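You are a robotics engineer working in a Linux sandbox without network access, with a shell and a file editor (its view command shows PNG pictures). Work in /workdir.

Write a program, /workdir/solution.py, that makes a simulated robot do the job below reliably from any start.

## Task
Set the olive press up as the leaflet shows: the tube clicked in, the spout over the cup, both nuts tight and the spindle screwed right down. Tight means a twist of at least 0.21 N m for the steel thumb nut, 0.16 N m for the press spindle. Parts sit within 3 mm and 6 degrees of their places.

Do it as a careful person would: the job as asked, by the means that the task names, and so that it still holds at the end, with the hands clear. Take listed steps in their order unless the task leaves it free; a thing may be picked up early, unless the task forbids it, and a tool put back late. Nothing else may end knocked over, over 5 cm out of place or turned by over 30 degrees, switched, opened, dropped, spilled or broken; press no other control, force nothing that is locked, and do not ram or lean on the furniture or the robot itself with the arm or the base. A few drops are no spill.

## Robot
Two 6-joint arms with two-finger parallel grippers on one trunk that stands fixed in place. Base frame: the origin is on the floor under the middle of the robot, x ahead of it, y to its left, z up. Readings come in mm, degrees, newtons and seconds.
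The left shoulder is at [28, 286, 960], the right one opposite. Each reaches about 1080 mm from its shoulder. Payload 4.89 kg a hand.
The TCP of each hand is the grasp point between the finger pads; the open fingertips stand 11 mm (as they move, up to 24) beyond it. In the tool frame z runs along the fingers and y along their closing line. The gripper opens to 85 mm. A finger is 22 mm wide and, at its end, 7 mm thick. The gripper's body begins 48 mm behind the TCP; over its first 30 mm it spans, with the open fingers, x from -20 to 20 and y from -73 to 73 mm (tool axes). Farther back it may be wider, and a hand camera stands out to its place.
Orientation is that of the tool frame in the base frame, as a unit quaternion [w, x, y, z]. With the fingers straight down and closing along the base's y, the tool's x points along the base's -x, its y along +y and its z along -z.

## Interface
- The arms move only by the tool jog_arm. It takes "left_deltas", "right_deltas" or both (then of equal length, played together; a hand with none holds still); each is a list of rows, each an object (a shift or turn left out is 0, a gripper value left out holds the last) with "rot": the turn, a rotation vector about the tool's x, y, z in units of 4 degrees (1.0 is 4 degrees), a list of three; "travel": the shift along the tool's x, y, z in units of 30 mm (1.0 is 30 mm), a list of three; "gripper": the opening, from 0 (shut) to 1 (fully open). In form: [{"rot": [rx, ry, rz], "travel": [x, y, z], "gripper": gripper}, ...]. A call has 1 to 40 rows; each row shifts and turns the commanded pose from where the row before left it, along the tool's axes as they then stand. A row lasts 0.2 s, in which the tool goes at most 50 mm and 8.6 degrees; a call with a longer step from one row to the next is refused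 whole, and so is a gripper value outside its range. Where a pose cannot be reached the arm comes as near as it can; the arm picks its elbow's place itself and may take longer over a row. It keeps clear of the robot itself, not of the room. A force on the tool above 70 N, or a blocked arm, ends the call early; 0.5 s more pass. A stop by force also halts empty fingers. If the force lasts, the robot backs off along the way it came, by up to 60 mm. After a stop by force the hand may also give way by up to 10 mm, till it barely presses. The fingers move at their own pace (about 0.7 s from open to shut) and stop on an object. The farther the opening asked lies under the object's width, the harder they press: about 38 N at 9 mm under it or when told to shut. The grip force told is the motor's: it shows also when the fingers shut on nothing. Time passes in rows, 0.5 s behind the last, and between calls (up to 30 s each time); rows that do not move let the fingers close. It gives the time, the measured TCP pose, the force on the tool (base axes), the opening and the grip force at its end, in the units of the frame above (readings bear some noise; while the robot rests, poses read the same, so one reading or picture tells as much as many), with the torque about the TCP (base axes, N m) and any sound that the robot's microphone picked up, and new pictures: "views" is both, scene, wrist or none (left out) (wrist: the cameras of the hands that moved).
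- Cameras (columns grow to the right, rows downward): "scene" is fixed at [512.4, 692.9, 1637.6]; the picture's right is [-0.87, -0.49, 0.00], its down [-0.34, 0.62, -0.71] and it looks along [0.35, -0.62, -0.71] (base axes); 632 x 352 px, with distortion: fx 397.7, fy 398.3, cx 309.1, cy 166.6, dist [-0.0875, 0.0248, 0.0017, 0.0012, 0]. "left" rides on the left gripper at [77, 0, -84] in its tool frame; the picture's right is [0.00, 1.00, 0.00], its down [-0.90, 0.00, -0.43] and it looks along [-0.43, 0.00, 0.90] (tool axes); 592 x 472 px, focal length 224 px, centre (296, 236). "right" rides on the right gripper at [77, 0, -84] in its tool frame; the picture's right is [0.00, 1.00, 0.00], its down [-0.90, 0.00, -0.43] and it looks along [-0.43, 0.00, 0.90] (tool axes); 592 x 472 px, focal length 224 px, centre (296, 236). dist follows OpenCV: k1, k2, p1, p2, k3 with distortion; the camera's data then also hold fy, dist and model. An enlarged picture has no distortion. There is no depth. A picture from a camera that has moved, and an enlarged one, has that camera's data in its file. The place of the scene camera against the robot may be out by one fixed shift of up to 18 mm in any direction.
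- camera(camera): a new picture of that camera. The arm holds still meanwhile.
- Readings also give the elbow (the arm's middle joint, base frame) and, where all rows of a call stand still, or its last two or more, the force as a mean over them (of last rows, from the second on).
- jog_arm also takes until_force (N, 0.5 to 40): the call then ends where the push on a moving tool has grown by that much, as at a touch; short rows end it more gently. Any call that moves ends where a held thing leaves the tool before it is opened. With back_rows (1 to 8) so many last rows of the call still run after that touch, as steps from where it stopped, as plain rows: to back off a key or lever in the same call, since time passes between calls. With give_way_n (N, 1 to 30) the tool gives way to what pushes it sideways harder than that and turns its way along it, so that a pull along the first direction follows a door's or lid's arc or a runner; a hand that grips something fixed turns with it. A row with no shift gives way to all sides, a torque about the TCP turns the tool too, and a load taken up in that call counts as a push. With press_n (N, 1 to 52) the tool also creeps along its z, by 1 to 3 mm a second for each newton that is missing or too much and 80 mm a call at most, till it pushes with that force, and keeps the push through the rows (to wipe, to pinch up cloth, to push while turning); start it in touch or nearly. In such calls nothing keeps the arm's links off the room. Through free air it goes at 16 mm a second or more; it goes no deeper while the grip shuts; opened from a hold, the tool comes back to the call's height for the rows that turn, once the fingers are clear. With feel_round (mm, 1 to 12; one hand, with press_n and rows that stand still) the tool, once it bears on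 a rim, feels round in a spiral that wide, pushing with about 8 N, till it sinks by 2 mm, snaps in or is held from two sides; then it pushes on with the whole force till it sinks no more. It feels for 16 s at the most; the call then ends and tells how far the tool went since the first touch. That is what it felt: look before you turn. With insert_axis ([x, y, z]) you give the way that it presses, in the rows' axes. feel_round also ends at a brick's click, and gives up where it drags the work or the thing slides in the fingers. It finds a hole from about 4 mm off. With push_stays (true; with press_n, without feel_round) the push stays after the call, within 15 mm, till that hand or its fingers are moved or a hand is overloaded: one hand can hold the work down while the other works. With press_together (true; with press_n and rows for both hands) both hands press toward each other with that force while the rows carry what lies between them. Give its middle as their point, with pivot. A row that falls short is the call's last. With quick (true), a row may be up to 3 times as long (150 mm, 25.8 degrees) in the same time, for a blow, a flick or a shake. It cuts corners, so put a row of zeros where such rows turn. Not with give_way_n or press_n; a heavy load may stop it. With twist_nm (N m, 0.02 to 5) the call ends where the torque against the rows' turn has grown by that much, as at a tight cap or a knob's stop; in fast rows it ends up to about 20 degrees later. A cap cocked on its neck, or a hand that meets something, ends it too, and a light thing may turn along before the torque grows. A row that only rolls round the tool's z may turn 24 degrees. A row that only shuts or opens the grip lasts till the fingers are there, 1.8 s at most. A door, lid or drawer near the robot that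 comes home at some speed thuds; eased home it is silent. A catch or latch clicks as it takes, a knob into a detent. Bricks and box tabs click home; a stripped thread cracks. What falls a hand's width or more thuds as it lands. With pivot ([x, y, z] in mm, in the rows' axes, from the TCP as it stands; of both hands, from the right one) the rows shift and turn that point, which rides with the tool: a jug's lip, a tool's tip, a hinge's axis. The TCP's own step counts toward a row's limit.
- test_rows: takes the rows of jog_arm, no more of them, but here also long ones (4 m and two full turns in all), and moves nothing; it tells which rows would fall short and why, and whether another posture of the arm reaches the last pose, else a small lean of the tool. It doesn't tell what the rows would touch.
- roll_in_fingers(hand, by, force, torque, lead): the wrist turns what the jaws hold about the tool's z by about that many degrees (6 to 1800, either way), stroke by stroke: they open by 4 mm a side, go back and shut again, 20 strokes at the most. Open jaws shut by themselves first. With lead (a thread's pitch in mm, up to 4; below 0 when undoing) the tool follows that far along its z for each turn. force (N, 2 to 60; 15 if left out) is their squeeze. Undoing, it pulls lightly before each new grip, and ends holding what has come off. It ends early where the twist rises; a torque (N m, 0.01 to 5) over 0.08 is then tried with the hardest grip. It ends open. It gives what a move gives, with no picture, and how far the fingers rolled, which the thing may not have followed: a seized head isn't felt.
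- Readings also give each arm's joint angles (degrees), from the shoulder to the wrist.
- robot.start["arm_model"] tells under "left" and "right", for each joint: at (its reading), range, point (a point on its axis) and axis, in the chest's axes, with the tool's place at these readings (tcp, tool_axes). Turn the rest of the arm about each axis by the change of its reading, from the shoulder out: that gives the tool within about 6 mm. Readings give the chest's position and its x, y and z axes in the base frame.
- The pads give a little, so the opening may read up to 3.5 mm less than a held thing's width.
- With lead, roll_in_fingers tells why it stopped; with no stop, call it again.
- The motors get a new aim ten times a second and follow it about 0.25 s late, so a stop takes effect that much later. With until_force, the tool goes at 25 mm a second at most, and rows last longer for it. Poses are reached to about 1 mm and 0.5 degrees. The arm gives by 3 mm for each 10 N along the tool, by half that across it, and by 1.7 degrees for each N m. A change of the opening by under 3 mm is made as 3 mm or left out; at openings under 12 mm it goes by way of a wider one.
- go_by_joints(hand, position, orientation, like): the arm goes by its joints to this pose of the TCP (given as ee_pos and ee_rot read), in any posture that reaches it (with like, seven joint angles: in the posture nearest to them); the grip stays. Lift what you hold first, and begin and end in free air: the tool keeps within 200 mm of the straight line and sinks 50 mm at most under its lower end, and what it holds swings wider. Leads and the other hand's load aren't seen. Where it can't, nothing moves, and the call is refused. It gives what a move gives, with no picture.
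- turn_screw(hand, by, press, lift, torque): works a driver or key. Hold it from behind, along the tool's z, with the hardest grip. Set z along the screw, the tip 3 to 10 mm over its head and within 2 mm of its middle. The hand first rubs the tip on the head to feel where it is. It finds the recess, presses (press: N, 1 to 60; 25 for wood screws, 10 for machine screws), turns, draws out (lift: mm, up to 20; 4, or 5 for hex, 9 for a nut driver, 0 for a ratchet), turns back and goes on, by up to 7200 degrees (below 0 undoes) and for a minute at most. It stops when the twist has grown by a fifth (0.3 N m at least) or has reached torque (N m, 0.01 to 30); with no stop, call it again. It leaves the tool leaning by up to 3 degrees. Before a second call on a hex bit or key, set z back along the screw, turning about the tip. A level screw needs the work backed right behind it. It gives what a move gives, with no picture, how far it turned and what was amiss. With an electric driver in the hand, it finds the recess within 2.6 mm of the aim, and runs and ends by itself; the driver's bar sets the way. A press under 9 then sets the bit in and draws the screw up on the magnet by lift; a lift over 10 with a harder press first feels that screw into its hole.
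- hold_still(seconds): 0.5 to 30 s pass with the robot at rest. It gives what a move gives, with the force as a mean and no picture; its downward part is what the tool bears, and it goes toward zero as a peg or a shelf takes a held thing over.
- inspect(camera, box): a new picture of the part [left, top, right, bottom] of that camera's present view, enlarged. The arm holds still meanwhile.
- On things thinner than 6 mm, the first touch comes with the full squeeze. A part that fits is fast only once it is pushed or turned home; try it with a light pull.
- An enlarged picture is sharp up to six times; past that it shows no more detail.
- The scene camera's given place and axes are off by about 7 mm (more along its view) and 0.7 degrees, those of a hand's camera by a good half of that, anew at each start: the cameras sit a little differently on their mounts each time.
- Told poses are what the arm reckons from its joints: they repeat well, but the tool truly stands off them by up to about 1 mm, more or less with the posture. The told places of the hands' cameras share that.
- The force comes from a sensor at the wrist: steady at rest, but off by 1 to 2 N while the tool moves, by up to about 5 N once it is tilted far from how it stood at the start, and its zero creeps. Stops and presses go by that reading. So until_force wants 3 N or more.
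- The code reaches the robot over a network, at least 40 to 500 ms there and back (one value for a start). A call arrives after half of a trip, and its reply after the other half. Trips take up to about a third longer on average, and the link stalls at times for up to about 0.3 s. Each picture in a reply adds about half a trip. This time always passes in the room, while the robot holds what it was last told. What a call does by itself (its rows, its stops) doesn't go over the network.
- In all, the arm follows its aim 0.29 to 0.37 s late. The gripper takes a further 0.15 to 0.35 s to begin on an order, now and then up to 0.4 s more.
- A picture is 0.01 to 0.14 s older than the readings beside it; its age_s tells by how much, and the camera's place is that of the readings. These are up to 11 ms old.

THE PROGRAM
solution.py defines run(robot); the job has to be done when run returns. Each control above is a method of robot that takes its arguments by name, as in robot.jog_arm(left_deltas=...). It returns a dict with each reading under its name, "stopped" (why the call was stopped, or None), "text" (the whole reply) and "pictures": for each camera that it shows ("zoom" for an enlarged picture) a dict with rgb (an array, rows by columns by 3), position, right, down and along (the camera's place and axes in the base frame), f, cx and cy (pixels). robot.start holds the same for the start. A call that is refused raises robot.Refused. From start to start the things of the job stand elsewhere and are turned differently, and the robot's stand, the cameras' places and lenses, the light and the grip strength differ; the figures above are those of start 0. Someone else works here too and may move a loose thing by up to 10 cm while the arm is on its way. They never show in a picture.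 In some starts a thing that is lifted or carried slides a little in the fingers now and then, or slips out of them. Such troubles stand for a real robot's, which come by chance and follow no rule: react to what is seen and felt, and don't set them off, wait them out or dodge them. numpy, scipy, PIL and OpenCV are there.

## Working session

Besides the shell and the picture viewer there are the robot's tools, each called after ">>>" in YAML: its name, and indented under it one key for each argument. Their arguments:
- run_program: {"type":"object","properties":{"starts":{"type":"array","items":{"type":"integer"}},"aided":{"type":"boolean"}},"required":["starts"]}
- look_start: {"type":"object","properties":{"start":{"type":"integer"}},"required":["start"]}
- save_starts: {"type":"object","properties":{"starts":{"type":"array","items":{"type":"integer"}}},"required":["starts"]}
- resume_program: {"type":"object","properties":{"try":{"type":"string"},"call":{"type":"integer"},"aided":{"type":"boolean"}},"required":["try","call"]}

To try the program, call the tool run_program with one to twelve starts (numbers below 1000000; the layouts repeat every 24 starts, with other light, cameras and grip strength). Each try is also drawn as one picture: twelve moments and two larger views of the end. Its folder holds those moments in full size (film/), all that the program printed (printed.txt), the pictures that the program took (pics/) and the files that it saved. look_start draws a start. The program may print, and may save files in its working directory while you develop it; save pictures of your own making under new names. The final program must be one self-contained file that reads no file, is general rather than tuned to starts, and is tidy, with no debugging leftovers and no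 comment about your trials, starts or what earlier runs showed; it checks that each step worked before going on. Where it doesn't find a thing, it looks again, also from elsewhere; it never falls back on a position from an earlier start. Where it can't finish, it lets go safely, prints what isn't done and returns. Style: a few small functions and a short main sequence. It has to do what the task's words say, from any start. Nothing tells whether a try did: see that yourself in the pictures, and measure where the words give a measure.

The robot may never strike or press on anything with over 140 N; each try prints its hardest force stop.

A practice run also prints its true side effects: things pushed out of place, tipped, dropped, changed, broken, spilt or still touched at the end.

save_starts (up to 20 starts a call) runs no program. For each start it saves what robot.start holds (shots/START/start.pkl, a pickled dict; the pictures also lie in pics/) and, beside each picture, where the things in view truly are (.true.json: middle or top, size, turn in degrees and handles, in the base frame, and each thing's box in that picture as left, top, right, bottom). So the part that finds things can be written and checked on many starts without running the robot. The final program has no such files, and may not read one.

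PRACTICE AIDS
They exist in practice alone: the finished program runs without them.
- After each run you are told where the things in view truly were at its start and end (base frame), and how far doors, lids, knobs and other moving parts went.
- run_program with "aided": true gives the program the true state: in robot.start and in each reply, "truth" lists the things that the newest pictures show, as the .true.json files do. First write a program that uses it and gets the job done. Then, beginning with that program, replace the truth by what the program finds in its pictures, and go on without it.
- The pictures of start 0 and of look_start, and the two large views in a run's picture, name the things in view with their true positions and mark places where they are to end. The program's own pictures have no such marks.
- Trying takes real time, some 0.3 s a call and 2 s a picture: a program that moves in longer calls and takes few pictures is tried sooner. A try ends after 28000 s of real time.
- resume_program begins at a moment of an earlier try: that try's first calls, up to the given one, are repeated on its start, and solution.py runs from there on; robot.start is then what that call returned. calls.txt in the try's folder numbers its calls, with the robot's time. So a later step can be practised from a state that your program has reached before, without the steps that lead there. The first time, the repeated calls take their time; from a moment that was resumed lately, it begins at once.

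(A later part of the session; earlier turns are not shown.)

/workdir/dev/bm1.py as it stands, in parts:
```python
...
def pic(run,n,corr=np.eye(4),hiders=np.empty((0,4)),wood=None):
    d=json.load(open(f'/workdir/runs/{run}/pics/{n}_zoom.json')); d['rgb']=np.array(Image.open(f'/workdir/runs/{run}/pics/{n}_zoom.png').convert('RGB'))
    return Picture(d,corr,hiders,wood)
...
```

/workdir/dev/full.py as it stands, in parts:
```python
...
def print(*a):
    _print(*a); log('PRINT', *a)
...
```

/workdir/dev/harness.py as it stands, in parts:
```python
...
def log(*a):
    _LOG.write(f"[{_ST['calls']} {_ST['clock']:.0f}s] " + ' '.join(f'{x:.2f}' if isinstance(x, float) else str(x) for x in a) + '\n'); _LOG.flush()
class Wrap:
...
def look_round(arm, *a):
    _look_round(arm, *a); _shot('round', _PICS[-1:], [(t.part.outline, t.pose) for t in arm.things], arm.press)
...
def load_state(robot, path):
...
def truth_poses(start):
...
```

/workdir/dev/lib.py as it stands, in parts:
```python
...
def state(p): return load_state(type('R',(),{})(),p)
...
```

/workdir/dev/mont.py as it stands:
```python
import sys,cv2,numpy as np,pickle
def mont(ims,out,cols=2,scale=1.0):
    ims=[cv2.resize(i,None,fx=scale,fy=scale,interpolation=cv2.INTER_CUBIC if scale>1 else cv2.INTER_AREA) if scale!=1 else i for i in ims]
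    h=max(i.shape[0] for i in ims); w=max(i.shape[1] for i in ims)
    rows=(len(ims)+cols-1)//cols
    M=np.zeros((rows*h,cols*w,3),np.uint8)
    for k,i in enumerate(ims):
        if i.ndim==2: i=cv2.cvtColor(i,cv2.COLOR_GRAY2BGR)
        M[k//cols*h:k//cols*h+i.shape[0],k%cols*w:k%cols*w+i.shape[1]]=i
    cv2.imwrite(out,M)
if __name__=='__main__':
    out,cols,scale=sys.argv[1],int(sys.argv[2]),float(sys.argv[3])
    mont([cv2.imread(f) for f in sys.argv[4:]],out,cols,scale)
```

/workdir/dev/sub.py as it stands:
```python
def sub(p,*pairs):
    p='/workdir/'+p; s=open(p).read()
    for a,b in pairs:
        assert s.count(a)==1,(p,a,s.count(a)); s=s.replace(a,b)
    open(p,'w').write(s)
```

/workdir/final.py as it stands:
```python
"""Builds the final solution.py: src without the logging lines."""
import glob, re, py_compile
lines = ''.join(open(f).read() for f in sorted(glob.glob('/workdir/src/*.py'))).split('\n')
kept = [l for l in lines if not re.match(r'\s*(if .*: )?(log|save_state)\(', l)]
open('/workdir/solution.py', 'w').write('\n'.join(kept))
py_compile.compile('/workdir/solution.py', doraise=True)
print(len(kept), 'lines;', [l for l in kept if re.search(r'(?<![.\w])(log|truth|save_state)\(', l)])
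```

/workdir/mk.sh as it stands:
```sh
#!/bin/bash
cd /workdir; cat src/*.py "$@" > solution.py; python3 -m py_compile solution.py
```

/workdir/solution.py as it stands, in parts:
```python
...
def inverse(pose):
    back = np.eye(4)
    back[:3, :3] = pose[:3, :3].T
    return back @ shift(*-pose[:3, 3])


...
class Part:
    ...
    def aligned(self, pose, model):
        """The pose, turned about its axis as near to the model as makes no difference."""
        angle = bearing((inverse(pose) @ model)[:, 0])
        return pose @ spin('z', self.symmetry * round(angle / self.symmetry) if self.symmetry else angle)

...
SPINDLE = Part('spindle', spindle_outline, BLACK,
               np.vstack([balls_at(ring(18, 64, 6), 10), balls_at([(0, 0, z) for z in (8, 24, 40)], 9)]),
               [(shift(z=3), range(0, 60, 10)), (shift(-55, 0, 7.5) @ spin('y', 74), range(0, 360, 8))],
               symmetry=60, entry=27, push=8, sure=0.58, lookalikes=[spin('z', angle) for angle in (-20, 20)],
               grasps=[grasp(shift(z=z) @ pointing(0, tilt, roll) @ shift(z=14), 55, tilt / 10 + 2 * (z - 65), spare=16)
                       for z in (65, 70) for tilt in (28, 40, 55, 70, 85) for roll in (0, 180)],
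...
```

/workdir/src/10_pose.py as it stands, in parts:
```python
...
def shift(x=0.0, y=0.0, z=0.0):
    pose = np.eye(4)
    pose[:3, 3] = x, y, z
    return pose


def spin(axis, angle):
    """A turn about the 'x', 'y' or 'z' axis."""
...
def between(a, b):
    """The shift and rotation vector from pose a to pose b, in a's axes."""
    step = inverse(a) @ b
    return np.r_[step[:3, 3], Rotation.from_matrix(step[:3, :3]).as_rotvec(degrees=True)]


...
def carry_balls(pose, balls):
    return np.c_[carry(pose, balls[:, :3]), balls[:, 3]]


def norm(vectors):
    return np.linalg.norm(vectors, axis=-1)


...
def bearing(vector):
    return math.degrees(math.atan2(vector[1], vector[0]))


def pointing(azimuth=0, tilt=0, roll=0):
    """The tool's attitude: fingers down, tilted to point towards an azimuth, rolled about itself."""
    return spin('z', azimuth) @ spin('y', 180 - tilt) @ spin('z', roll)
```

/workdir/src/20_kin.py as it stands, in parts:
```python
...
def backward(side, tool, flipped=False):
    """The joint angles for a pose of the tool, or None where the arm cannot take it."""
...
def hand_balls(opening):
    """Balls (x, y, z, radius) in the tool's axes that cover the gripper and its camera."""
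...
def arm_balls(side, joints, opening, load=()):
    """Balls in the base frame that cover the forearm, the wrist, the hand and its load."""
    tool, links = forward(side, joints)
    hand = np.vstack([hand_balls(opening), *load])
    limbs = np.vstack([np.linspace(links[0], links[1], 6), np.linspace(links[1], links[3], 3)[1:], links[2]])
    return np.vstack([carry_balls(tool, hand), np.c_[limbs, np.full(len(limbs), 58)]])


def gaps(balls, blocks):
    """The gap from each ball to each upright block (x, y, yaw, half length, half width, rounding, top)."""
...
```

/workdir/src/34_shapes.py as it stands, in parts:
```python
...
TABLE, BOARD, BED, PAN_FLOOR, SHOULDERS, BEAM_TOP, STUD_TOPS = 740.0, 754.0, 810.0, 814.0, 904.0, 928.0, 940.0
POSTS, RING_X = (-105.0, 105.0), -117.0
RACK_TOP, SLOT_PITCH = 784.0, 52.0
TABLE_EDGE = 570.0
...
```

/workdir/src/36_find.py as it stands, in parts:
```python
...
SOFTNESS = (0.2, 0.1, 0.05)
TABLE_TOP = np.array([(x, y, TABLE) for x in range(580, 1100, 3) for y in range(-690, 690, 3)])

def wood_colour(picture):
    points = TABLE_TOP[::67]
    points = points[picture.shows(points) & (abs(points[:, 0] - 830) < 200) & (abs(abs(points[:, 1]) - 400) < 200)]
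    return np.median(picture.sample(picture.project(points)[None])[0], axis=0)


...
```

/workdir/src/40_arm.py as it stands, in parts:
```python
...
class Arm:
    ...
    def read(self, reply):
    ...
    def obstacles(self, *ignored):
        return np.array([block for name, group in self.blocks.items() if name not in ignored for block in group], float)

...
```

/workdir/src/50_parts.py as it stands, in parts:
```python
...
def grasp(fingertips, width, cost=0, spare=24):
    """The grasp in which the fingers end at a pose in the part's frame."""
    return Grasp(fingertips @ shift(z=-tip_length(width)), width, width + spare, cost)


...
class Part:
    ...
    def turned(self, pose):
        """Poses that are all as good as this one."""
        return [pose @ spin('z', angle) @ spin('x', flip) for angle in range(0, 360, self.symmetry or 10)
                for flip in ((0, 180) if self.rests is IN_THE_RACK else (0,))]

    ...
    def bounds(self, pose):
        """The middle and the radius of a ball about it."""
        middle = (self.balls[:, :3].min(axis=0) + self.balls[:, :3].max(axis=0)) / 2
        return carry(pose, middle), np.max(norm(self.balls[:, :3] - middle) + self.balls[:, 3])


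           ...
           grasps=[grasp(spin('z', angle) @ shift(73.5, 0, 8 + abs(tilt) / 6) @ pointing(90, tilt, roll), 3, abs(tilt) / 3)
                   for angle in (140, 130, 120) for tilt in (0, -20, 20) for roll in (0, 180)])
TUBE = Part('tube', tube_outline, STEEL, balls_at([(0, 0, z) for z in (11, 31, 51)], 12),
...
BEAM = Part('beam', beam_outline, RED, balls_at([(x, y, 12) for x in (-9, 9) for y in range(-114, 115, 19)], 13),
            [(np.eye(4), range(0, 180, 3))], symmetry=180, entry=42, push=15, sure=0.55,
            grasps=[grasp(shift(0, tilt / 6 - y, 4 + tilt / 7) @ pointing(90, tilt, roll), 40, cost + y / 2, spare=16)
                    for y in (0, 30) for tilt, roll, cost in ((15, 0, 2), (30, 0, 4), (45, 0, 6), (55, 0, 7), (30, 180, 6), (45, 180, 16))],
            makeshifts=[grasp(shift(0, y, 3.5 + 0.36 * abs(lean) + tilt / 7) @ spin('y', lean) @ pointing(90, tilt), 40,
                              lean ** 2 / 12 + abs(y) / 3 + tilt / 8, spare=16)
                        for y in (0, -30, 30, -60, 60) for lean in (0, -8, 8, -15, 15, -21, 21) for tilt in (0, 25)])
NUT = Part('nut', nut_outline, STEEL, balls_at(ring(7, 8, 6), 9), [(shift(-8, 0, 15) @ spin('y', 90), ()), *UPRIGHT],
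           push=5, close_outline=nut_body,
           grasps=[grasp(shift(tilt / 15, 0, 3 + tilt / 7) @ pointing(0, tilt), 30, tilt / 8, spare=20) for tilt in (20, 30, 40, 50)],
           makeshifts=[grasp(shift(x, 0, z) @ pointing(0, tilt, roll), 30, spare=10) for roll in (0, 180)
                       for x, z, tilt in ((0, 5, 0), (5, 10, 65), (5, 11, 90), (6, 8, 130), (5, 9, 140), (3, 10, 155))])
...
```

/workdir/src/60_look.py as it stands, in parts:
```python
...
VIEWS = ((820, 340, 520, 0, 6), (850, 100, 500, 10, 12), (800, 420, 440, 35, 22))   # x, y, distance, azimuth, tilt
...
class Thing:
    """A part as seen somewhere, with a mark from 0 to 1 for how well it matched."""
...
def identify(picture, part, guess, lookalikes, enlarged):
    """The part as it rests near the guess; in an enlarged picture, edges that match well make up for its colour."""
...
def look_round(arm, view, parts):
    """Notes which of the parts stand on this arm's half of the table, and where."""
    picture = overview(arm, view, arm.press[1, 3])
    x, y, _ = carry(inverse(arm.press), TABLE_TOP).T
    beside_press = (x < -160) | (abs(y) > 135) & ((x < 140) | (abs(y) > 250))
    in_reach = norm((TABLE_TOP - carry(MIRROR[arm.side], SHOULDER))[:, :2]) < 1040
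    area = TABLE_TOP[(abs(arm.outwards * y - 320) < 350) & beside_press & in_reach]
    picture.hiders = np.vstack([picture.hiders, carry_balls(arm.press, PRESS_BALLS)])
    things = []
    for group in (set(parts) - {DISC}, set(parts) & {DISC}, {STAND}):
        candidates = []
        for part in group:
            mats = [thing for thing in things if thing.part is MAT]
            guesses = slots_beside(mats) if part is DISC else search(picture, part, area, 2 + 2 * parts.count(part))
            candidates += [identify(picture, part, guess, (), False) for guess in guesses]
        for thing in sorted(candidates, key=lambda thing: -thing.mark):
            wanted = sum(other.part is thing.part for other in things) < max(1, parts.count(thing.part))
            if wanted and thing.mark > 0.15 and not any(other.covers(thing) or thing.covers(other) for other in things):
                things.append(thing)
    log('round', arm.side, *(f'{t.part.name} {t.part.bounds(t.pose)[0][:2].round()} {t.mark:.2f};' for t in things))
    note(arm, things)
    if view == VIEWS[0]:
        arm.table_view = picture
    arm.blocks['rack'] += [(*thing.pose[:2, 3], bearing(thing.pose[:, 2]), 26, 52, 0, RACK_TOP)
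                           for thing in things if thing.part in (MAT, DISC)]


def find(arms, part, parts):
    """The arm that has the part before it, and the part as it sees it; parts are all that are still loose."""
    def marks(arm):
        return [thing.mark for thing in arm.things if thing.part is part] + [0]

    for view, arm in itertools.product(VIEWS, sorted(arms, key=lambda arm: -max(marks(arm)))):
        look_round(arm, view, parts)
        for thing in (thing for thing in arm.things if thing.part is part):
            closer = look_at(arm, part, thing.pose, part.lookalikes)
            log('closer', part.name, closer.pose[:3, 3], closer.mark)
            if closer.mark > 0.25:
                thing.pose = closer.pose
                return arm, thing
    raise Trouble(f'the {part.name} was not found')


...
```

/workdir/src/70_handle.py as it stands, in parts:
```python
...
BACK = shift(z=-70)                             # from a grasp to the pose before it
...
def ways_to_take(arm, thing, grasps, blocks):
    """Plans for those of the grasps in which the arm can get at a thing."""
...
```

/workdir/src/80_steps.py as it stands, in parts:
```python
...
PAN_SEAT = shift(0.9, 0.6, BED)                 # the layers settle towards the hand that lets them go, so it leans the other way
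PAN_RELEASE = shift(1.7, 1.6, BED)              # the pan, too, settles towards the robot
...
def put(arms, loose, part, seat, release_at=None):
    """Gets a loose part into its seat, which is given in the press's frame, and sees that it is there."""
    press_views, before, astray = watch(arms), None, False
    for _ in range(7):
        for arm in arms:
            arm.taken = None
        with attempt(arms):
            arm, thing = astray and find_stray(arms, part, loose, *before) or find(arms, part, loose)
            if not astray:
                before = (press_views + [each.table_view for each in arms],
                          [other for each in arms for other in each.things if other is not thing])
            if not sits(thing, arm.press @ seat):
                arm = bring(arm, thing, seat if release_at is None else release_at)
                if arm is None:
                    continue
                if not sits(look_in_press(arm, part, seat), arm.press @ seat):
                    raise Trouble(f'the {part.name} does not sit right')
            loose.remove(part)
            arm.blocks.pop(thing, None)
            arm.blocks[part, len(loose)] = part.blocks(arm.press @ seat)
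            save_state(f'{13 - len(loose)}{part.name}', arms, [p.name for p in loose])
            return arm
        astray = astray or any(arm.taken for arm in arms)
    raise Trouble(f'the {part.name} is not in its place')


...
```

```bash
cd /workdir && nproc && cat > dev/bm5.py <<'E'
exec(open('/workdir/dev/bm1.py').read().split("if __name__")[0])
import time
L,Rr,_=state('/workdir/dev/state128.pkl'); R='042_start128'
wood=wood_colour(pic(R,526,L.correction)); T=shift(1021,125,740)@spin('z',25)
t=identify(pic(R,527,L.correction,wood=wood),BEAM,T,(),True); print(t.mark,between(T,t.pose), L.press[:3,3], Rr.press[:3,3])
blocks=L.obstacles('table')
for planner in (plan_move,plan_shift):
    t0=time.time(); plan=planner(L,t,L.press@shift(z=SHOULDERS),blocks)
    print(planner.__name__, plan and (plan.ease,plan.flipped),time.time()-t0)
print(len(ways_to_take(L,t,[*BEAM.grasps,*BEAM.makeshifts],blocks)))
for way in [*BEAM.grasps,*BEAM.makeshifts]:
    for fl in (False,True):
        for here in BEAM.turned(t.pose):
            tool=here@way.hold; js=[backward('left',p,fl) for p in (tool,tool@BACK,shift(z=45)@tool)]
            if all(j is not None for j in js):
                G=np.array([gaps(arm_balls('left',j,way.opening),blocks).min(axis=0) for j in js]).min(axis=0)
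                if G.min()>-6: print(way.hold[:3,3],way.hold[:3,2],fl,round(G.min(),1),blocks[G.argmin()])
E
python3 dev/bm5.py
```

```text
2
0.7256246 [ 2.69  0.19  0.   -0.    0.    0.3 ] [921.15 -49.92   0.  ] [922.41 -50.4    0.  ]
plan_move None 0.019498109817504883
plan_shift None 3.6728899478912354
21
[-0.   -8.32 26.25] [ 0.    0.71 -0.71] False 18.2 [882.41 -50.31  -0.12 120.   135.     0.   754.  ]
[-0.   -9.16 24.69] [ 0.    0.82 -0.57] False 18.6 [882.41 -50.31  -0.12 120.   135.     0.   754.  ]
[-0.   -8.32 26.25] [ 0.    0.71 -0.71] False 18.2 [882.41 -50.31  -0.12 120.   135.     0.   754.  ]
[ -0.   -36.19  27.66] [ 0.    0.5  -0.87] False 43.0 [1252.41  -51.11   -0.12  150.    250.      0.    800.  ]
[ -0.   -38.32  26.25] [ 0.    0.71 -0.71] False 44.8 [882.41 -50.31  -0.12 120.   135.     0.   754.  ]
[ -0.   -39.16  24.69] [ 0.    0.82 -0.57] False 45.0 [882.41 -50.31  -0.12 120.   135.     0.   754.  ]
[ -0.   -36.19  27.66] [ 0.    0.5  -0.87] False 43.0 [1252.41  -51.11   -0.12  150.    250.      0.    800.  ]
[ -0.   -38.32  26.25] [ 0.    0.71 -0.71] False 44.8 [882.41 -50.31  -0.12 120.   135.     0.   754.  ]
[ 2.82 -9.46 30.03] [-0.13  0.42 -0.9 ] False 20.8 [882.41 -50.31  -0.12 120.   135.     0.   754.  ]
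[ 5.25 -9.46 32.06] [-0.23  0.42 -0.88] False 20.1 [882.41 -50.31  -0.12 120.   135.     0.   754.  ]
[ 7.27 -9.46 33.56] [-0.32  0.42 -0.85] False 19.5 [882.41 -50.31  -0.12 120.   135.     0.   754.  ]
[ -0.   -39.46  27.35] [ 0.    0.42 -0.91] False 43.3 [1252.41  -51.11   -0.12  150.    250.      0.    800.  ]
[  2.82 -39.46  30.03] [-0.13  0.42 -0.9 ] False 47.6 [882.41 -50.31  -0.12 120.   135.     0.   754.  ]
[  5.25 -39.46  32.06] [-0.23  0.42 -0.88] False 46.9 [882.41 -50.31  -0.12 120.   135.     0.   754.  ]
[  7.27 -39.46  33.56] [-0.32  0.42 -0.85] False 46.4 [882.41 -50.31  -0.12 120.   135.     0.   754.  ]
[ 5.25 20.54 32.06] [-0.23  0.42 -0.88] False -0.7 [882.41 -50.31  -0.12 120.   135.     0.   754.  ]
[ 7.27 20.54 33.56] [-0.32  0.42 -0.85] False -2.3 [882.41 -50.31  -0.12 120.   135.     0.   754.  ]
[ -0.   -69.46  27.35] [ 0.    0.42 -0.91] False 58.7 [1252.41  -51.11   -0.12  150.    250.      0.    800.  ]
[  2.82 -69.46  30.03] [-0.13  0.42 -0.9 ] False 64.9 [1252.41  -51.11   -0.12  150.    250.      0.    800.  ]
[  5.79 -60.    30.51] [-0.26  0.   -0.97] False 53.7 [922.63  54.6   -0.12   0.     0.     4.   940.  ]
[  5.25 -69.46  32.06] [-0.23  0.42 -0.88] False 71.9 [1252.41  -51.11   -0.12  150.    250.      0.    800.  ]
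[  8.02 -60.    31.95] [-0.36  0.   -0.93] False 37.5 [922.63  54.6   -0.12   0.     0.     4.   940.  ]
[  7.27 -69.46  33.56] [-0.32  0.42 -0.85] False 73.5 [882.41 -50.31  -0.12 120.   135.     0.   754.  ]
[-5.79 60.   30.51] [ 0.26  0.   -0.97] False 46.9 [922.63  54.6   -0.12   0.     0.     4.   940.  ]
[-8.02 60.   31.95] [ 0.36  0.   -0.93] False 27.8 [922.63  54.6   -0.12   0.     0.     4.   940.  ]
```

```bash
cd /workdir && cat > dev/bm6.py <<'E'
exec(open('/workdir/dev/lib.py').read())
for path in ('/workdir/dev/state128.pkl','/workdir/runs/039_start104/state_9block.pkl'):
  L,Rr,_=state(path); print(path, L.press[:3,3],Rr.press[:3,3])
  blocks=L.obstacles('table',*L.things,*Rr.things)
  for A in (L,Rr):
    for way in BEAM.grasps:
      for fl in (False,True):
        for here in BEAM.turned(A.press@shift(z=SHOULDERS)):
            tool=here@way.hold; js=[backward(A.side,p,fl) for p in (tool,tool@BACK,shift(z=62)@tool)]
            if js[0] is not None:
                B=[arm_balls(A.side,j,48) for j in js if j is not None]
                G=np.array([gaps(b,blocks) for b in B]); k=np.unravel_index(G.argmin(),G.shape)
                print(' ',A.side,way.hold[:3,3],way.hold[:3,2],fl,[None if j is None else int(j[2]) for j in js],js[0].astype(int),round(G.min(),1),k[1],blocks[k[2]].astype(int))
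E
python3 dev/bm6.py
```

```text
/workdir/dev/state128.pkl [921.15 -49.92   0.  ] [922.41 -50.4    0.  ]
  left [-0.   -8.32 26.25] [ 0.    0.71 -0.71] False [15, 20, None] [ 10  73  15  99  45 -75] 7.7 38 [922  54   0   0   0   4 940]
  left [-0.   -9.16 24.69] [ 0.    0.82 -0.57] False [25, 31, 18] [  8  71  25 108  35 -75] 7.8 38 [922  54   0   0   0   9 904]
  left [-0.   -8.32 26.25] [ 0.    0.71 -0.71] False [15, 20, None] [ 10  73  15  99  45 104] 8.7 39 [922  54   0   0   0   4 940]
  left [ -0.   -38.32  26.25] [ 0.    0.71 -0.71] False [23, 25, None] [  8  69  23 101  45 -78] 20.8 2 [922 -50   0   0   0  23 896]
  left [ -0.   -39.16  24.69] [ 0.    0.82 -0.57] False [30, 34, 25] [  6  68  30 108  35 -78] 11.4 18 [922  54   0   0   0   4 940]
  left [ -0.   -38.32  26.25] [ 0.    0.71 -0.71] False [23, 25, None] [  8  69  23 101  45 101] 20.8 19 [922 -50   0   0   0  23 896]
  right [-0.   -6.19 27.66] [ 0.    0.5  -0.87] False [19, 12, None] [  7  67  19  92  60 -81] 13.8 21 [922 -50   0   0   0  23 896]
  right [-0.   -8.32 26.25] [ 0.    0.71 -0.71] False [32, 31, 25] [  3  64  32 100  45 -84] 7.2 38 [ 922 -155    0    0    0    4  940]
  right [-0.   -9.16 24.69] [ 0.    0.82 -0.57] False [37, 37, 32] [  1  64  37 104  35 -86] 7.3 38 [ 922 -155    0    0    0    9  904]
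  right [-0.   -6.19 27.66] [ 0.    0.5  -0.87] False [19, 12, None] [ 7 67 19 92 60 98] 13.8 0 [922 -50   0   0   0  23 896]
  right [-0.   -8.32 26.25] [ 0.    0.71 -0.71] False [32, 31, 25] [  3  64  32 100  45  95] 8.7 39 [ 922 -155    0    0    0    4  940]
  right [ -0.   -36.19  27.66] [ 0.    0.5  -0.87] False [25, 18, None] [  5  65  25  93  60 -83] 22.1 20 [922 -50   0   0   0  23 896]
  right [ -0.   -38.32  26.25] [ 0.    0.71 -0.71] False [35, 33, 28] [  1  62  35  99  45 -87] 21.2 21 [922 -50   0   0   0  23 896]
  right [ -0.   -39.16  24.69] [ 0.    0.82 -0.57] False [39, 38, 34] [  0  63  39 102  35 -89] 12.2 18 [ 922 -155    0    0    0    4  940]
  right [ -0.   -36.19  27.66] [ 0.    0.5  -0.87] False [25, 18, None] [ 5 65 25 93 60 96] 22.1 1 [922 -50   0   0   0  23 896]
  right [ -0.   -38.32  26.25] [ 0.    0.71 -0.71] False [35, 33, 28] [ 1 62 35 99 45 92] 21.1 39 [ 922 -155    0    0    0    4  940]
/workdir/runs/039_start104/state_9block.pkl [919.68 -50.6    0.  ] [919.75 -50.86   0.  ]
  left [-0.   -8.32 26.25] [ 0.    0.71 -0.71] False [16, 20, None] [ 10  73  16  99  45 -75] 7.4 38 [919  54   0   0   0   4 940]
  left [-0.   -9.16 24.69] [ 0.    0.82 -0.57] False [26, 31, 19] [  8  71  26 109  35 -75] 7.6 38 [919  54   0   0   0   9 904]
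  left [-0.   -8.32 26.25] [ 0.    0.71 -0.71] False [16, 20, None] [ 10  73  16  99  45 104] 8.7 39 [919  54   0   0   0   4 940]
  left [ -0.   -38.32  26.25] [ 0.    0.71 -0.71] False [23, 25, 12] [  8  69  23 101  45 -78] 21.1 21 [919 -50   0   0   0  23 896]
  left [ -0.   -39.16  24.69] [ 0.    0.82 -0.57] False [31, 34, 25] [  6  68  31 108  35 -78] 12.1 18 [919  54   0   0   0   4 940]
  left [ -0.   -38.32  26.25] [ 0.    0.71 -0.71] False [23, 25, 12] [  8  69  23 101  45 101] 21.1 0 [919 -50   0   0   0  23 896]
  right [-0.   -6.19 27.66] [ 0.    0.5  -0.87] False [21, 15, None] [  7  67  21  92  60 -81] 13.7 2 [919 -50   0   0   0  23 896]
  right [-0.   -8.32 26.25] [ 0.    0.71 -0.71] False [33, 32, 26] [  3  63  33 101  45 -84] 7.2 38 [ 919 -155    0    0    0    4  940]
  right [-0.   -9.16 24.69] [ 0.    0.82 -0.57] False [38, 38, 33] [  1  63  38 105  35 -86] 7.3 38 [ 919 -155    0    0    0    9  904]
  right [-0.   -6.19 27.66] [ 0.    0.5  -0.87] False [21, 15, None] [ 7 67 21 92 60 98] 13.7 19 [919 -50   0   0   0  23 896]
  right [-0.   -8.32 26.25] [ 0.    0.71 -0.71] False [33, 32, 26] [  3  63  33 101  45  95] 8.7 39 [ 919 -155    0    0    0    4  940]
  right [ -0.   -36.19  27.66] [ 0.    0.5  -0.87] False [26, 20, 13] [  5  64  26  94  60 -84] 22.0 1 [919 -50   0   0   0  23 896]
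  right [ -0.   -38.32  26.25] [ 0.    0.71 -0.71] False [36, 34, 29] [  1  62  36 100  45 -87] 21.0 2 [919 -50   0   0   0  23 896]
  right [ -0.   -39.16  24.69] [ 0.    0.82 -0.57] False [40, 39, 35] [  0  62  40 102  35 -90] 12.2 37 [ 919 -155    0    0    0    4  940]
  right [ -0.   -36.19  27.66] [ 0.    0.5  -0.87] False [26, 20, 13] [ 5 64 26 94 60 95] 22.0 20 [919 -50   0   0   0  23 896]
  right [ -0.   -38.32  26.25] [ 0.    0.71 -0.71] False [36, 34, 29] [  1  62  36 100  45  92] 21.0 19 [919 -50   0   0   0  23 896]
```

```bash
cd /workdir && ls shots | tr '\n' ' '; cat > dev/bm7.py <<'E'
exec(open('/workdir/dev/lib.py').read())
for tilt in (30,45,50,55,60):
    for dz in (0,1,2,3):
        g=grasp(shift(0, tilt / 6, 4 + tilt / 7+dz) @ pointing(90, tilt, 0), 40, 0, spare=16)
        b=carry_balls(g.hold,hand_balls(g.opening)); c=b[:,2]-b[:,3]
        print(tilt,dz,round(c.min(),1),hand_balls(g.opening)[c.argmin()])
for s in range(24):
    T=truth_poses(s); print(s,[ (t[:2,3],round(bearing(t[:,0]))) for t in T.get('beam',[])], [t[:2,3] for t in T.get('leaflet',[])], [k for k in T if k not in ('beam','cup','pan','tube','mat','disc','block','nut','spindle','leaflet','rack','spindle block')])
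E
python3 dev/bm7.py; sed -n 1,21p src/00_head.py; sed -n 60,75p src/50_parts.py
```

```text
0 1 10 11 12 127 128 13 14 15 16 17 18 19 2 20 21 22 23 3 4 5 6 7 8 9 30 0 6.5 [ 7.   31.5  15.83  4.  ]
30 1 7.5 [ 7.   31.5  15.83  4.  ]
30 2 8.5 [ 7.   31.5  15.83  4.  ]
30 3 9.5 [ 7.   31.5  15.83  4.  ]
45 0 6.1 [ 7.   31.5  15.83  4.  ]
45 1 7.1 [ 7.   31.5  15.83  4.  ]
45 2 8.1 [ 7.   31.5  15.83  4.  ]
45 3 9.1 [ 7.   31.5  15.83  4.  ]
50 0 6.0 [ 7.   31.5  15.83  4.  ]
50 1 7.0 [ 7.   31.5  15.83  4.  ]
50 2 8.0 [ 7.   31.5  15.83  4.  ]
50 3 9.0 [ 7.   31.5  15.83  4.  ]
55 0 -6.1 [  82.    0. -100.   21.]
55 1 -5.1 [  82.    0. -100.   21.]
55 2 -4.1 [  82.    0. -100.   21.]
55 3 -3.1 [  82.    0. -100.   21.]
60 0 -18.3 [  82.    0. -100.   21.]
60 1 -17.3 [  82.    0. -100.   21.]
60 2 -16.3 [  82.    0. -100.   21.]
60 3 -15.3 [  82.    0. -100.   21.]
0 [(array([1030.,  297.]), 156)] [] []
1 [(array([977., 360.]), -65)] [] []
2 [(array([990., 434.]), 180)] [] []
3 [(array([977., 328.]), -29)] [] []
4 [(array([1051.,  363.]), -5)] [] []
5 [(array([923., 354.]), 175)] [] []
6 [(array([987., 388.]), 123)] [] []
7 [(array([1020.,  251.]), -38)] [] []
8 [(array([1021.,  125.]), 25)] [] []
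9 [(array([1018.,  303.]), -134)] [] []
10 [(array([972., 232.]), -171)] [] []
11 [(array([969., 320.]), -168)] [] []
12 [(array([947., 262.]), 20)] [] []
13 [(array([942., 264.]), 34)] [] []
14 [(array([1006.,  382.]), 120)] [] []
15 [(array([918., 258.]), -137)] [] []
16 [(array([1003.,  337.]), -136)] [] []
17 [(array([1031.,  356.]), 175)] [] []
18 [(array([946., 282.]), -162)] [] []
19 [(array([918., 221.]), -4)] [] []
20 [(array([1015.,  272.]), -177)] [] []
21 [(array([900., 244.]), 6)] [] []
22 [(array([1029.,  252.]), 87)] [] []
23 [(array([1008.,  261.]), -9)] [] []
"""Sets up the olive press in the order of its leaflet.

Lengths are in mm, angles in degrees, and poses are 4x4 matrices in the robot's base frame.
"""
import contextlib
import dataclasses
import functools
import itertools
import math

import cv2
import numpy as np
from scipy.ndimage import gaussian_filter1d
from scipy.optimize import least_squares
from scipy.spatial.transform import Rotation


class Trouble(Exception):
    """A step did not work out."""


        return [shift(*middle) @ spin('z', yaw) @ spin('y', pitch) @ shift(*-self.bounds(np.eye(4))[0]) for pitch in (0, 90, 180)
                for yaw in range(0, 360 if pitch == 90 else self.symmetry or 1, 15 if self.symmetry >= 180 else 30)]

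    def blocks(self, pose):
        return [(x, y, 0, 0, 0, r, z + r) for x, y, z, r in carry_balls(pose, self.balls)]

    def bounds(self, pose):
        """The middle and the radius of a ball about it."""
        middle = (self.balls[:, :3].min(axis=0) + self.balls[:, :3].max(axis=0)) / 2
        return carry(pose, middle), np.max(norm(self.balls[:, :3] - middle) + self.balls[:, 3])


PRESS_BALLS = np.vstack([balls_at([(0, y, z) for y in POSTS for z in range(810, 950, 15)], 14), (0, 0, 790, 90)])
UPRIGHT = [(np.eye(4), [0])]
IN_THE_RACK = [(shift(z=67) @ spin('y', -90), range(0, 180, 5))]
```

```bash
cd /workdir && python3 - <<'E'
import sys; sys.path.insert(0,'dev')
from sub import sub
sub('src/50_parts.py',("""                    for y in (0, 30) for tilt, roll, cost in ((15, 0, 2), (30, 0, 4), (45, 0, 6), (55, 0, 7), (30, 180, 6), (45, 180, 16))],""",
"""                    for y in (0, 30) for tilt, roll, cost in ((15, 0, 2), (30, 0, 4), (45, 0, 6), (49, 0, 10), (55, 0, 7),
                                                              (30, 180, 6), (45, 180, 16), (55, 180, 20))],"""))
E
cat > dev/bm8.py <<'E'
exec(open('/workdir/dev/lib.py').read())
import time
L,Rr,_=state('/workdir/dev/state128.pkl'); P128=Rr.press.copy(); base={k:np.array(v,float) for k,v in L.blocks.items()}
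Y0=[-50,-50,50,-50,0,0,0,-100,-50,-50,-100,0,0,-50,50,0,0,0,0,-100,-50,-50,-50,50]
def setup(s,dx=0,dy=0):
    x,y=(920 if s==8 else 870)+dx,Y0[s]+dy
    for k,v in base.items():
        if k not in('table','rack'): L.blocks[k]=v+(x-P128[0,3],y-P128[1,3],0,0,0,0,0)
    L.press=Rr.press=shift(x,y,0)
def solve(T):
    t=Thing(BEAM,T,1); blocks=L.obstacles('table')
    for A in (L,Rr):
        for planner in (plan_move,plan_shift):
            plan=planner(A,t,A.press@shift(z=SHOULDERS),blocks)
            if plan: return A.side,planner.__name__,plan
if __name__=='__main__':
    T8=truth_poses(8)['beam'][0]
    for dx in (0,2,4,6,8):
        setup(8,dx); r=solve(T8); print(dx,r and (r[:2],round(r[2].ease,1),r[2].grasp.hold[:3,3],r[2].grasp.hold[:3,2],r[2].grasp.cost))
    rng=np.random.default_rng(int(sys.argv[1])); n=bad=shifts=0; t0=time.time()
    while n<int(sys.argv[2]):
        s=rng.integers(24); setup(s); T=truth_poses(int(s))['beam'][0]
        a,r=rng.uniform(0,2*np.pi),rng.uniform(40,100); T=shift(r*np.cos(a),r*np.sin(a))@T@spin('z',rng.uniform(-20,20))
        if gaps(carry_balls(T,BEAM.balls),L.obstacles('table')).min()<0: continue
        n+=1; res=solve(T)
        if not res: bad+=1; print('none',s,T[:2,3],round(bearing(T[:,0])),round(norm(T[:2,3]-(60,420))))
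        elif res[1]=='plan_shift': shifts+=1
    print(n,'bad',bad,'shifts',shifts,time.time()-t0)
E
timeout 500 python3 dev/bm8.py 0 300
```

```text
0 (('left', 'plan_move'), np.float64(65.9), array([ -0.  , -38.32,  26.25]), array([ 0.  ,  0.71, -0.71]), 21.0)
2 (('left', 'plan_move'), np.float64(61.0), array([ -0.  , -38.72,  25.68]), array([ 0.  ,  0.75, -0.66]), 25.0)
4 (('left', 'plan_move'), np.float64(60.6), array([ -0.  , -38.72,  25.68]), array([ 0.  ,  0.75, -0.66]), 25.0)
6 (('left', 'plan_move'), np.float64(60.2), array([ -0.  , -38.72,  25.68]), array([ 0.  ,  0.75, -0.66]), 25.0)
8 (('left', 'plan_move'), np.float64(40.9), array([ -0.  , -39.16,  24.69]), array([ 0.  ,  0.82, -0.57]), 35.0)
none 4 [1113.91  393.7 ] 5 1054
none 4 [1105.26  396.38] 10 1046
none 17 [1076.99  424.73] -171 1017
none 0 [1097.98  335.61] 170 1041
none 0 [1077.67  344.85] 167 1020
none 17 [1086.75  429.46] 175 1027
300 bad 6 shifts 54 24.394819974899292
```

```bash
cd /workdir && grep -n "^TABLE\|^BOARD\|TABLE_BLOCK =" src/*.py; python3 - <<'E'
import sys; sys.path.insert(0,'dev')
from sub import sub
sub('src/50_parts.py',
("symmetry=180, entry=42, push=15, sure=0.55,\n","symmetry=180, entry=42, push=15, sure=0.55,\n            lookalikes=[shift(y=y) for y in (-24, -12, 12, 24)],\n"),
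("for lean in (0, -8, 8, -15, 15, -21, 21) for tilt in (0, 25)])","for lean in (0, -8, 8, -15, 15, -21, 21, -28, 28) for tilt in (0, 25, 40)])"))
sub('src/36_find.py',("range(580, 1100, 3)","range(580, 1160, 3)"))
sub('src/60_look.py',("[:, :2]) < 1040","[:, :2]) < 1110"),
("""def find(arms, part, parts):
    \"\"\"The arm that has the part before it, and the part as it sees it; parts are all that are still loose.\"\"\"""",
"""def find(arms, part, parts, first):
    \"\"\"The arm that has the part before it, and the part as it sees it.

    Parts are all that are still loose, and first is the number of the view to begin with.
    \"\"\""""),
("    for view, arm in itertools.product(VIEWS, sorted(arms","    for view, arm in itertools.product(VIEWS[first:] + VIEWS[:first], sorted(arms"))
sub('src/80_steps.py',("    for _ in range(7):\n        for arm in arms:","    for first_view in (0, 0, 0, 1, 2, 0, 1, 0):\n        for arm in arms:"),
("or find(arms, part, loose)","or find(arms, part, loose, first_view)"))
E
cat > dev/bm9.py <<'E'
exec(open('/workdir/dev/bm8.py').read().split("if __name__")[0])
top=PAN_FLOOR+44
SEATS=dict(cup=[shift(RING_X,0,BOARD)],pan=[PAN_RELEASE],tube=[PAN_SEAT@shift(z=PAN_FLOOR-BED+1)],block=[shift(z=top)],beam=[shift(z=SHOULDERS)],
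           nut=[shift(0,y,BEAM_TOP+7.5) for y in POSTS],spindle=[shift(z=top+49)])
ORDER=['cup','pan','tube','mat','disc','block','beam','nut','spindle']
TR={s:truth_poses(s) for s in range(24)}
def scene(s,name,dx=0,dy=0):
    for k in [k for k in L.blocks if isinstance(k,Thing) or k in('b','n')]: del L.blocks[k]
    setup(s,dx,dy); k=ORDER.index(name)
    for key in base:
        if isinstance(key,tuple) and ORDER.index(key[0].name)>=k: del L.blocks[key]
    if k>6: L.blocks['b']=BEAM.blocks(L.press@shift(z=SHOULDERS))
    if k>7: L.blocks['n']=sum((NUT.blocks(L.press@shift(0,y,BEAM_TOP)) for y in POSTS),[])
    L.blocks['rack']=[(*T[:2,3], bearing(T[:,2]),26,52,0,RACK_TOP) for T in TR[s].get('mat',[])+TR[s].get('disc',[])]
    for n in ORDER[k+1:]:
        for T in TR[s].get(n,[]): L.blocks[Thing(None,T,1)]=globals()[n.upper()].blocks(T)
def solve(part,T,seat):
    t=Thing(part,T,1); blocks=L.obstacles('table')
    for A in ((L,Rr) if T[1,3]>L.press[1,3] else (Rr,L)):
        for planner in (plan_move,plan_shift):
            plan=planner(A,t,A.press@seat,blocks)
            if plan: return A.side,planner.__name__,plan
rng=np.random.default_rng(0)
for name in sys.argv[2:]:
    part=globals()[name.upper()]
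    for seat in SEATS[name]:
        out=[]
        for dx in (0,3,6):
            scene(8,name,dx); r=solve(part,TR[8][name][0],seat); out.append(r and (r[1],round(float(r[2].ease))))
        print(name,'layout 8',out)
    n=bad=shifts=0; t0=time.time()
    while n<int(sys.argv[1]):
        s=int(rng.integers(24)); scene(s,name)
        if name not in TR[s]: continue
        T=TR[s][name][rng.integers(len(TR[s][name]))]
        if name=='spindle' and T[2,2]>0.9: continue
        a,r=rng.uniform(0,2*np.pi),rng.uniform(40,100); c=part.bounds(T)[0]
        T=shift(r*np.cos(a),r*np.sin(a))@shift(*c)@spin('z',rng.uniform(-20,20))@shift(*-c)@T
        B=carry_balls(T,part.balls)
        if gaps(B,L.obstacles('table')).min()<5 or (B[:,0]-B[:,3]).min()<TABLE_EDGE: continue
        n+=1; res=solve(part,T,SEATS[name][rng.integers(len(SEATS[name]))])
        if not res: bad+=1; print('  none',s,part.bounds(T)[0][:2],round(bearing(T[:,0])),'gap',round(gaps(B,L.obstacles('table')).min()))
        elif res[1]=='plan_shift': shifts+=1
    print(name,n,'bad',bad,'shifts',shifts,round(time.time()-t0),flush=True)
E
(timeout 400 python3 dev/bm9.py 150 beam pan tube block > /tmp/mcA.txt 2>&1 &) ; timeout 400 python3 dev/bm9.py 100 cup nut spindle > /tmp/mcB.txt 2>&1; sleep 5; cat /tmp/mcA.txt /tmp/mcB.txt
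```

```text
src/34_shapes.py:6:TABLE, BOARD, BED, PAN_FLOOR, SHOULDERS, BEAM_TOP, STUD_TOPS = 740.0, 754.0, 810.0, 814.0, 904.0, 928.0, 940.0
src/34_shapes.py:9:TABLE_EDGE = 570.0
src/34_shapes.py:10:TABLE_BLOCK = (950, 0, 0, 400, 900, 0, TABLE)
src/36_find.py:14:TABLE_TOP = np.array([(x, y, TABLE) for x in range(580, 1100, 3) for y in range(-690, 690, 3)])
beam layout 8 [('plan_move', 66), ('plan_move', 61), ('plan_move', 60)]
  none 4 [1113.91  393.7 ] 5 gap 17
  none 4 [1105.26  396.38] 10 gap 20
beam 150 bad 2 shifts 23 14
pan layout 8 [('plan_move', 72), ('plan_move', 73), ('plan_move', 73)]
  none 4 [795.65 214.9 ] 136 gap 9
  none 8 [840.94 167.47] 133 gap 9
  none 5 [766.32 213.9 ] 158 gap 8
  none 4 [784.05 214.02] 138 gap 10
  none 14 [800.87 376.96] 10 gap 7
pan 150 bad 5 shifts 0 7
tube layout 8 [('plan_move', 107), ('plan_move', 107), ('plan_move', 107)]
tube 150 bad 0 shifts 0 30
block layout 8 [('plan_move', 99), ('plan_move', 99), ('plan_move', 99)]
block 150 bad 0 shifts 0 37
cup layout 8 [('plan_move', 106), ('plan_move', 106), ('plan_move', 106)]
cup 100 bad 0 shifts 0 30
nut layout 8 [('plan_move', 98), ('plan_move', 98), ('plan_move', 98)]
nut layout 8 [('plan_move', 95), ('plan_move', 95), ('plan_move', 95)]
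nut 100 bad 0 shifts 0 38
spindle layout 8 [('plan_move', 105), ('plan_move', 105), ('plan_move', 105)]
spindle 100 bad 0 shifts 1 13
```

```bash
cd /workdir && python3 - <<'E'
import sys; sys.path.insert(0,'dev')
from sub import sub
sub('src/50_parts.py',
("""                   for angle in (140, 130, 120) for tilt in (0, -20, 20) for roll in (0, 180)])""",
"""                   for angle in (140, 130, 120) for tilt in (0, -20, 20) for roll in (0, 180)],
           makeshifts=[grasp(spin('z', angle) @ shift(73.5, 0, 8) @ pointing(90, 0, roll), 3)
                       for angle in range(-135, 106, 30) for roll in (0, 180)])"""))
E
timeout 300 python3 dev/bm9.py 300 pan
cat > dev/res2.py <<'E'
def run(robot):
    import traceback
    robot = Wrap(robot)
    path = '/workdir/dev/state127.pkl' if robot.start['clock'] > 1000 else '/workdir/dev/state128.pkl'
    L, R, names = load_state(robot, path)
    arms, loose = (R, L), [globals()[n.upper()] for n in names]
    try:
        for A in arms: look_round(A, VIEWS[0], loose)
        put(arms, loose, BEAM, shift(z=SHOULDERS))
        log('DONE'); _print('beam done')
    except Exception: log('FAILED', traceback.format_exc()[-900:]); _print(traceback.format_exc()[-900:])
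E
./mk.sh dev/harness.py dev/res2.py
```

```text
pan layout 8 [('plan_move', 72), ('plan_move', 73), ('plan_move', 73)]
  none 8 [849.43 164.88] 133 gap 7
  none 8 [840.94 167.47] 133 gap 9
  none 14 [800.87 376.96] 10 gap 7
pan 300 bad 3 shifts 4 12
```

>>> resume_program:
  try: "042_start127"
  call: 520

```text
start 127: the simulator could not run this start; take another
```

>>> resume_program:
  try: "042_start128"
  call: 458

```text
start 128: the program crashed; ended at 969 s after 62 calls; force stops 0; side effects: none; picture: runs/045_start128/film.png
truly, at the start (base frame, mm): blue tasting cup middle [926.0, 401.0, 763.0], turned -28.0 degrees; spouted oil pan middle [788.0, 182.0, 752.0], turned 33.0 degrees; woven press mat middle [910.0, -283.0, 806.0], turned 2.0 degrees; woven press mat middle [912.0, -335.0, 806.0], turned 2.0 degrees; steel press disc middle [919.0, -491.0, 806.0], turned 2.0 degrees; woven press mat middle [915.0, -387.0, 806.0], turned 2.0 degrees; woven press mat middle [917.0, -439.0, 806.0], turned 2.0 degrees; wooden pressure block middle [752.0, -267.0, 758.0], turned -171.0 degrees; red cross beam middle [1021.0, 125.0, 752.0], turned -65.0 degrees; centre tube middle [787.0, 438.0, 751.0], turned 67.0 degrees; steel thumb nut middle [691.0, -385.0, 748.0], turned 115.0 degrees; steel thumb nut middle [806.0, -387.0, 748.0], turned 74.0 degrees; press spindle middle [716.0, -482.0, 757.0], turned 33.0 degrees
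truly, at the end (base frame, mm): blue tasting cup middle [802.0, -50.0, 777.0], turned -48.0 degrees; spouted oil pan middle [906.0, -50.0, 822.0], turned -91.0 degrees; woven press mat middle [919.0, -51.0, 853.0], turned -6.0 degrees; woven press mat middle [919.0, -52.0, 819.0], turned 7.0 degrees; steel press disc middle [919.0, -51.0, 836.0], turned 54.0 degrees; woven press mat middle [919.0, -52.0, 829.0], turned 7.0 degrees; woven press mat middle [919.0, -51.0, 843.0], turned -6.0 degrees; wooden pressure block middle [920.0, -50.0, 876.0], turned -160.0 degrees; red cross beam middle [921.0, -50.0, 916.0], turned -90.0 degrees; centre tube middle [921.0, -50.0, 845.0], turned 173.0 degrees; steel thumb nut middle [691.0, -385.0, 748.0], turned 115.0 degrees; steel thumb nut middle [806.0, -387.0, 748.0], turned 74.0 degrees; press spindle middle [716.0, -482.0, 757.0], turned 33.0 degrees; spindle block middle [756.0, -455.0, 755.0], turned -88.0 degrees; mat rack middle [915.0, -387.0, 761.0], turned -88.0 degrees
Traceback (most recent call last):
  File "solution.py", line 1696, in run
    log('DONE'); _print('beam done')
                 ^^^^^^
NameError: name '_print' is not defined. Did you mean: 'print'?

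During handling of the above exception, another exception occurred:

Traceback (most recent call last):
  File "solution.py", line 1697, in run
    except Exception: log('FAILED', traceback.format_exc()[-900:]); _print(traceback.format_exc()[-900:])
                                                                    ^^^^^^
NameError: name '_print' is not defined. Did you mean: 'print'?
```

```bash
cd /workdir && python3 final.py && python3 -m py_compile solution.py; for d in runs/043_start127 runs/044_start128; do echo $d; cut -c1-170 $d/log.txt | grep -v "touch\|aim off" | tail -40; done
```

```text
1564 lines; []
runs/043_start127
runs/044_start128cut: runs/043_start127/log.txt: No such file or directory
cut: runs/044_start128/log.txt: No such file or directory
```

```bash
cd /workdir; ls -d runs/04[3-9]*; cut -c1-170 runs/045_start128/log.txt | grep -v "touch\|aim off" | tail -16; grep -c "log(" solution.py
cat > dev/bm10.py <<'E'
exec(open('/workdir/dev/bm1.py').read().split("if __name__")[0])
L,Rr,_=state('/workdir/dev/state127.pkl'); R='042_start127'; T=shift(1094,237,740)@spin('z',-40)
o=pic(R,574,L.correction); o.hiders=carry_balls(o.told@inverse(L.mount),hand_balls(85)[:-5]); L.wood=o.wood=wood_colour(o)
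overview=lambda *a: o
look_round(L,VIEWS[0],[BEAM,NUT,NUT,SPINDLE])
for t in L.things: print(t.part.name,round(t.mark,2),between(T,BEAM.aligned(t.pose,T)))
t=[t for t in L.things if t.part is BEAM][0]
for off in (0,-30,-18,18,30):
    c=identify(pic(R,575,L.correction,wood=L.wood),BEAM,t.pose@shift(y=off),BEAM.lookalikes,True); print(off,round(c.mark,2),between(T,BEAM.aligned(c.pose,T)))
blocks=L.obstacles('table',t)
for planner in (plan_move,plan_shift):
    plan=planner(L,c,L.press@shift(z=SHOULDERS),blocks); print(planner.__name__,plan and (plan.ease,plan.grasp.hold[:3,3],plan.grasp.hold[:3,2],plan.goal[:3,3]))
E
python3 dev/bm10.py
```

```text
runs/045_start128
[49 951s]    down 9 [-0.43 -1.07 10.21] [-0.9  2.3  5.9]
[50 952s]    down 6 [-1.03 -0.77  6.51] [0.8 0.9 3.5]
[51 954s]    down 3 [-0.63 -0.57  3.91] [-0.1 -0.7  3.9]
[52 955s]    down 0 [-0.63 -0.47  1.11] [-0.6  1.   4.5]
[53 956s]    down -3 [-0.53 -0.37  0.01] [ 0.   0.3 10.2]
[54 958s]    down -6 [-0.63 -0.37  0.11] [-0.1 -0.2 16.2]
[55 959s] lower [-0.53 -0.27  0.11] [-0.1 -0.2 16.2] [-0.88 -0.92]
[62 968s] sits beam [0.98 1.26 0.1  0.15 0.3  0.03] 0.80 []
[62 968s] STATE 10beam
[62 968s] DONE
[62 968s] FAILED Traceback (most recent call last):
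  File "solution.py", line 1696, in run
    log('DONE'); _print('beam done')
                 ^^^^^^
NameError: name '_print' is not defined. Did you mean: 'print'?

2
round left beam [1092.  237.] 0.92;
beam 0.92 [-1.48 -0.61 -0.    0.   -0.   -0.37]
0 0.83 [-1.08 -0.77 -0.   -0.   -0.   -0.45]
-30 0.84 [-1.08 -0.76  0.   -0.   -0.   -0.44]
-18 0.82 [-1.08 -0.76 -0.   -0.   -0.   -0.45]
18 0.84 [-1.09 -0.79 -0.   -0.   -0.   -0.45]
30 0.83 [-1.07 -0.79 -0.   -0.   -0.   -0.45]
plan_move None
plan_shift (np.float64(36.042378185000835), array([ -7.27, -39.46,  33.56]), array([ 0.32,  0.42, -0.85]), array([800., 400., 740.]))
```

```bash
cd /workdir && python3 final.py && python3 -m py_compile solution.py && cp solution.py old/solution_046.py && diff old/solution_042.py solution.py; awk 'length>150' solution.py | wc -l
```

```text
1564 lines; []
443c443
< TABLE_TOP = np.array([(x, y, TABLE) for x in range(580, 1100, 3) for y in range(-690, 690, 3)])
---
> TABLE_TOP = np.array([(x, y, TABLE) for x in range(580, 1160, 3) for y in range(-690, 690, 3)])
818c818,820
<                    for angle in (140, 130, 120) for tilt in (0, -20, 20) for roll in (0, 180)])
---
>                    for angle in (140, 130, 120) for tilt in (0, -20, 20) for roll in (0, 180)],
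>            makeshifts=[grasp(spin('z', angle) @ shift(73.5, 0, 8) @ pointing(90, 0, roll), 3)
>                        for angle in range(-135, 106, 30) for roll in (0, 180)])
838a841
>             lookalikes=[shift(y=y) for y in (-24, -12, 12, 24)],
840c843,844
<                     for y in (0, 30) for tilt, roll, cost in ((15, 0, 2), (30, 0, 4), (45, 0, 6), (55, 0, 7), (30, 180, 6), (45, 180, 16))],
---
>                     for y in (0, 30) for tilt, roll, cost in ((15, 0, 2), (30, 0, 4), (45, 0, 6), (49, 0, 10), (55, 0, 7),
>                                                               (30, 180, 6), (45, 180, 16), (55, 180, 20))],
843c847
<                         for y in (0, -30, 30, -60, 60) for lean in (0, -8, 8, -15, 15, -21, 21) for tilt in (0, 25)])
---
>                         for y in (0, -30, 30, -60, 60) for lean in (0, -8, 8, -15, 15, -21, 21, -28, 28) for tilt in (0, 25, 40)])
964c968
<     in_reach = norm((TABLE_TOP - carry(MIRROR[arm.side], SHOULDER))[:, :2]) < 1040
---
>     in_reach = norm((TABLE_TOP - carry(MIRROR[arm.side], SHOULDER))[:, :2]) < 1110
985,986c989,993
< def find(arms, part, parts):
<     """The arm that has the part before it, and the part as it sees it; parts are all that are still loose."""
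---
> def find(arms, part, parts, first):
>     """The arm that has the part before it, and the part as it sees it.
> 
>     Parts are all that are still loose, and first is the number of the view to begin with.
>     """
990c997
<     for view, arm in itertools.product(VIEWS, sorted(arms, key=lambda arm: -max(marks(arm)))):
---
>     for view, arm in itertools.product(VIEWS[first:] + VIEWS[:first], sorted(arms, key=lambda arm: -max(marks(arm)))):
1397c1404
<     for _ in range(7):
---
>     for first_view in (0, 0, 0, 1, 2, 0, 1, 0):
1401c1408
<             arm, thing = astray and find_stray(arms, part, loose, *before) or find(arms, part, loose)
---
>             arm, thing = astray and find_stray(arms, part, loose, *before) or find(arms, part, loose, first_view)
0
```

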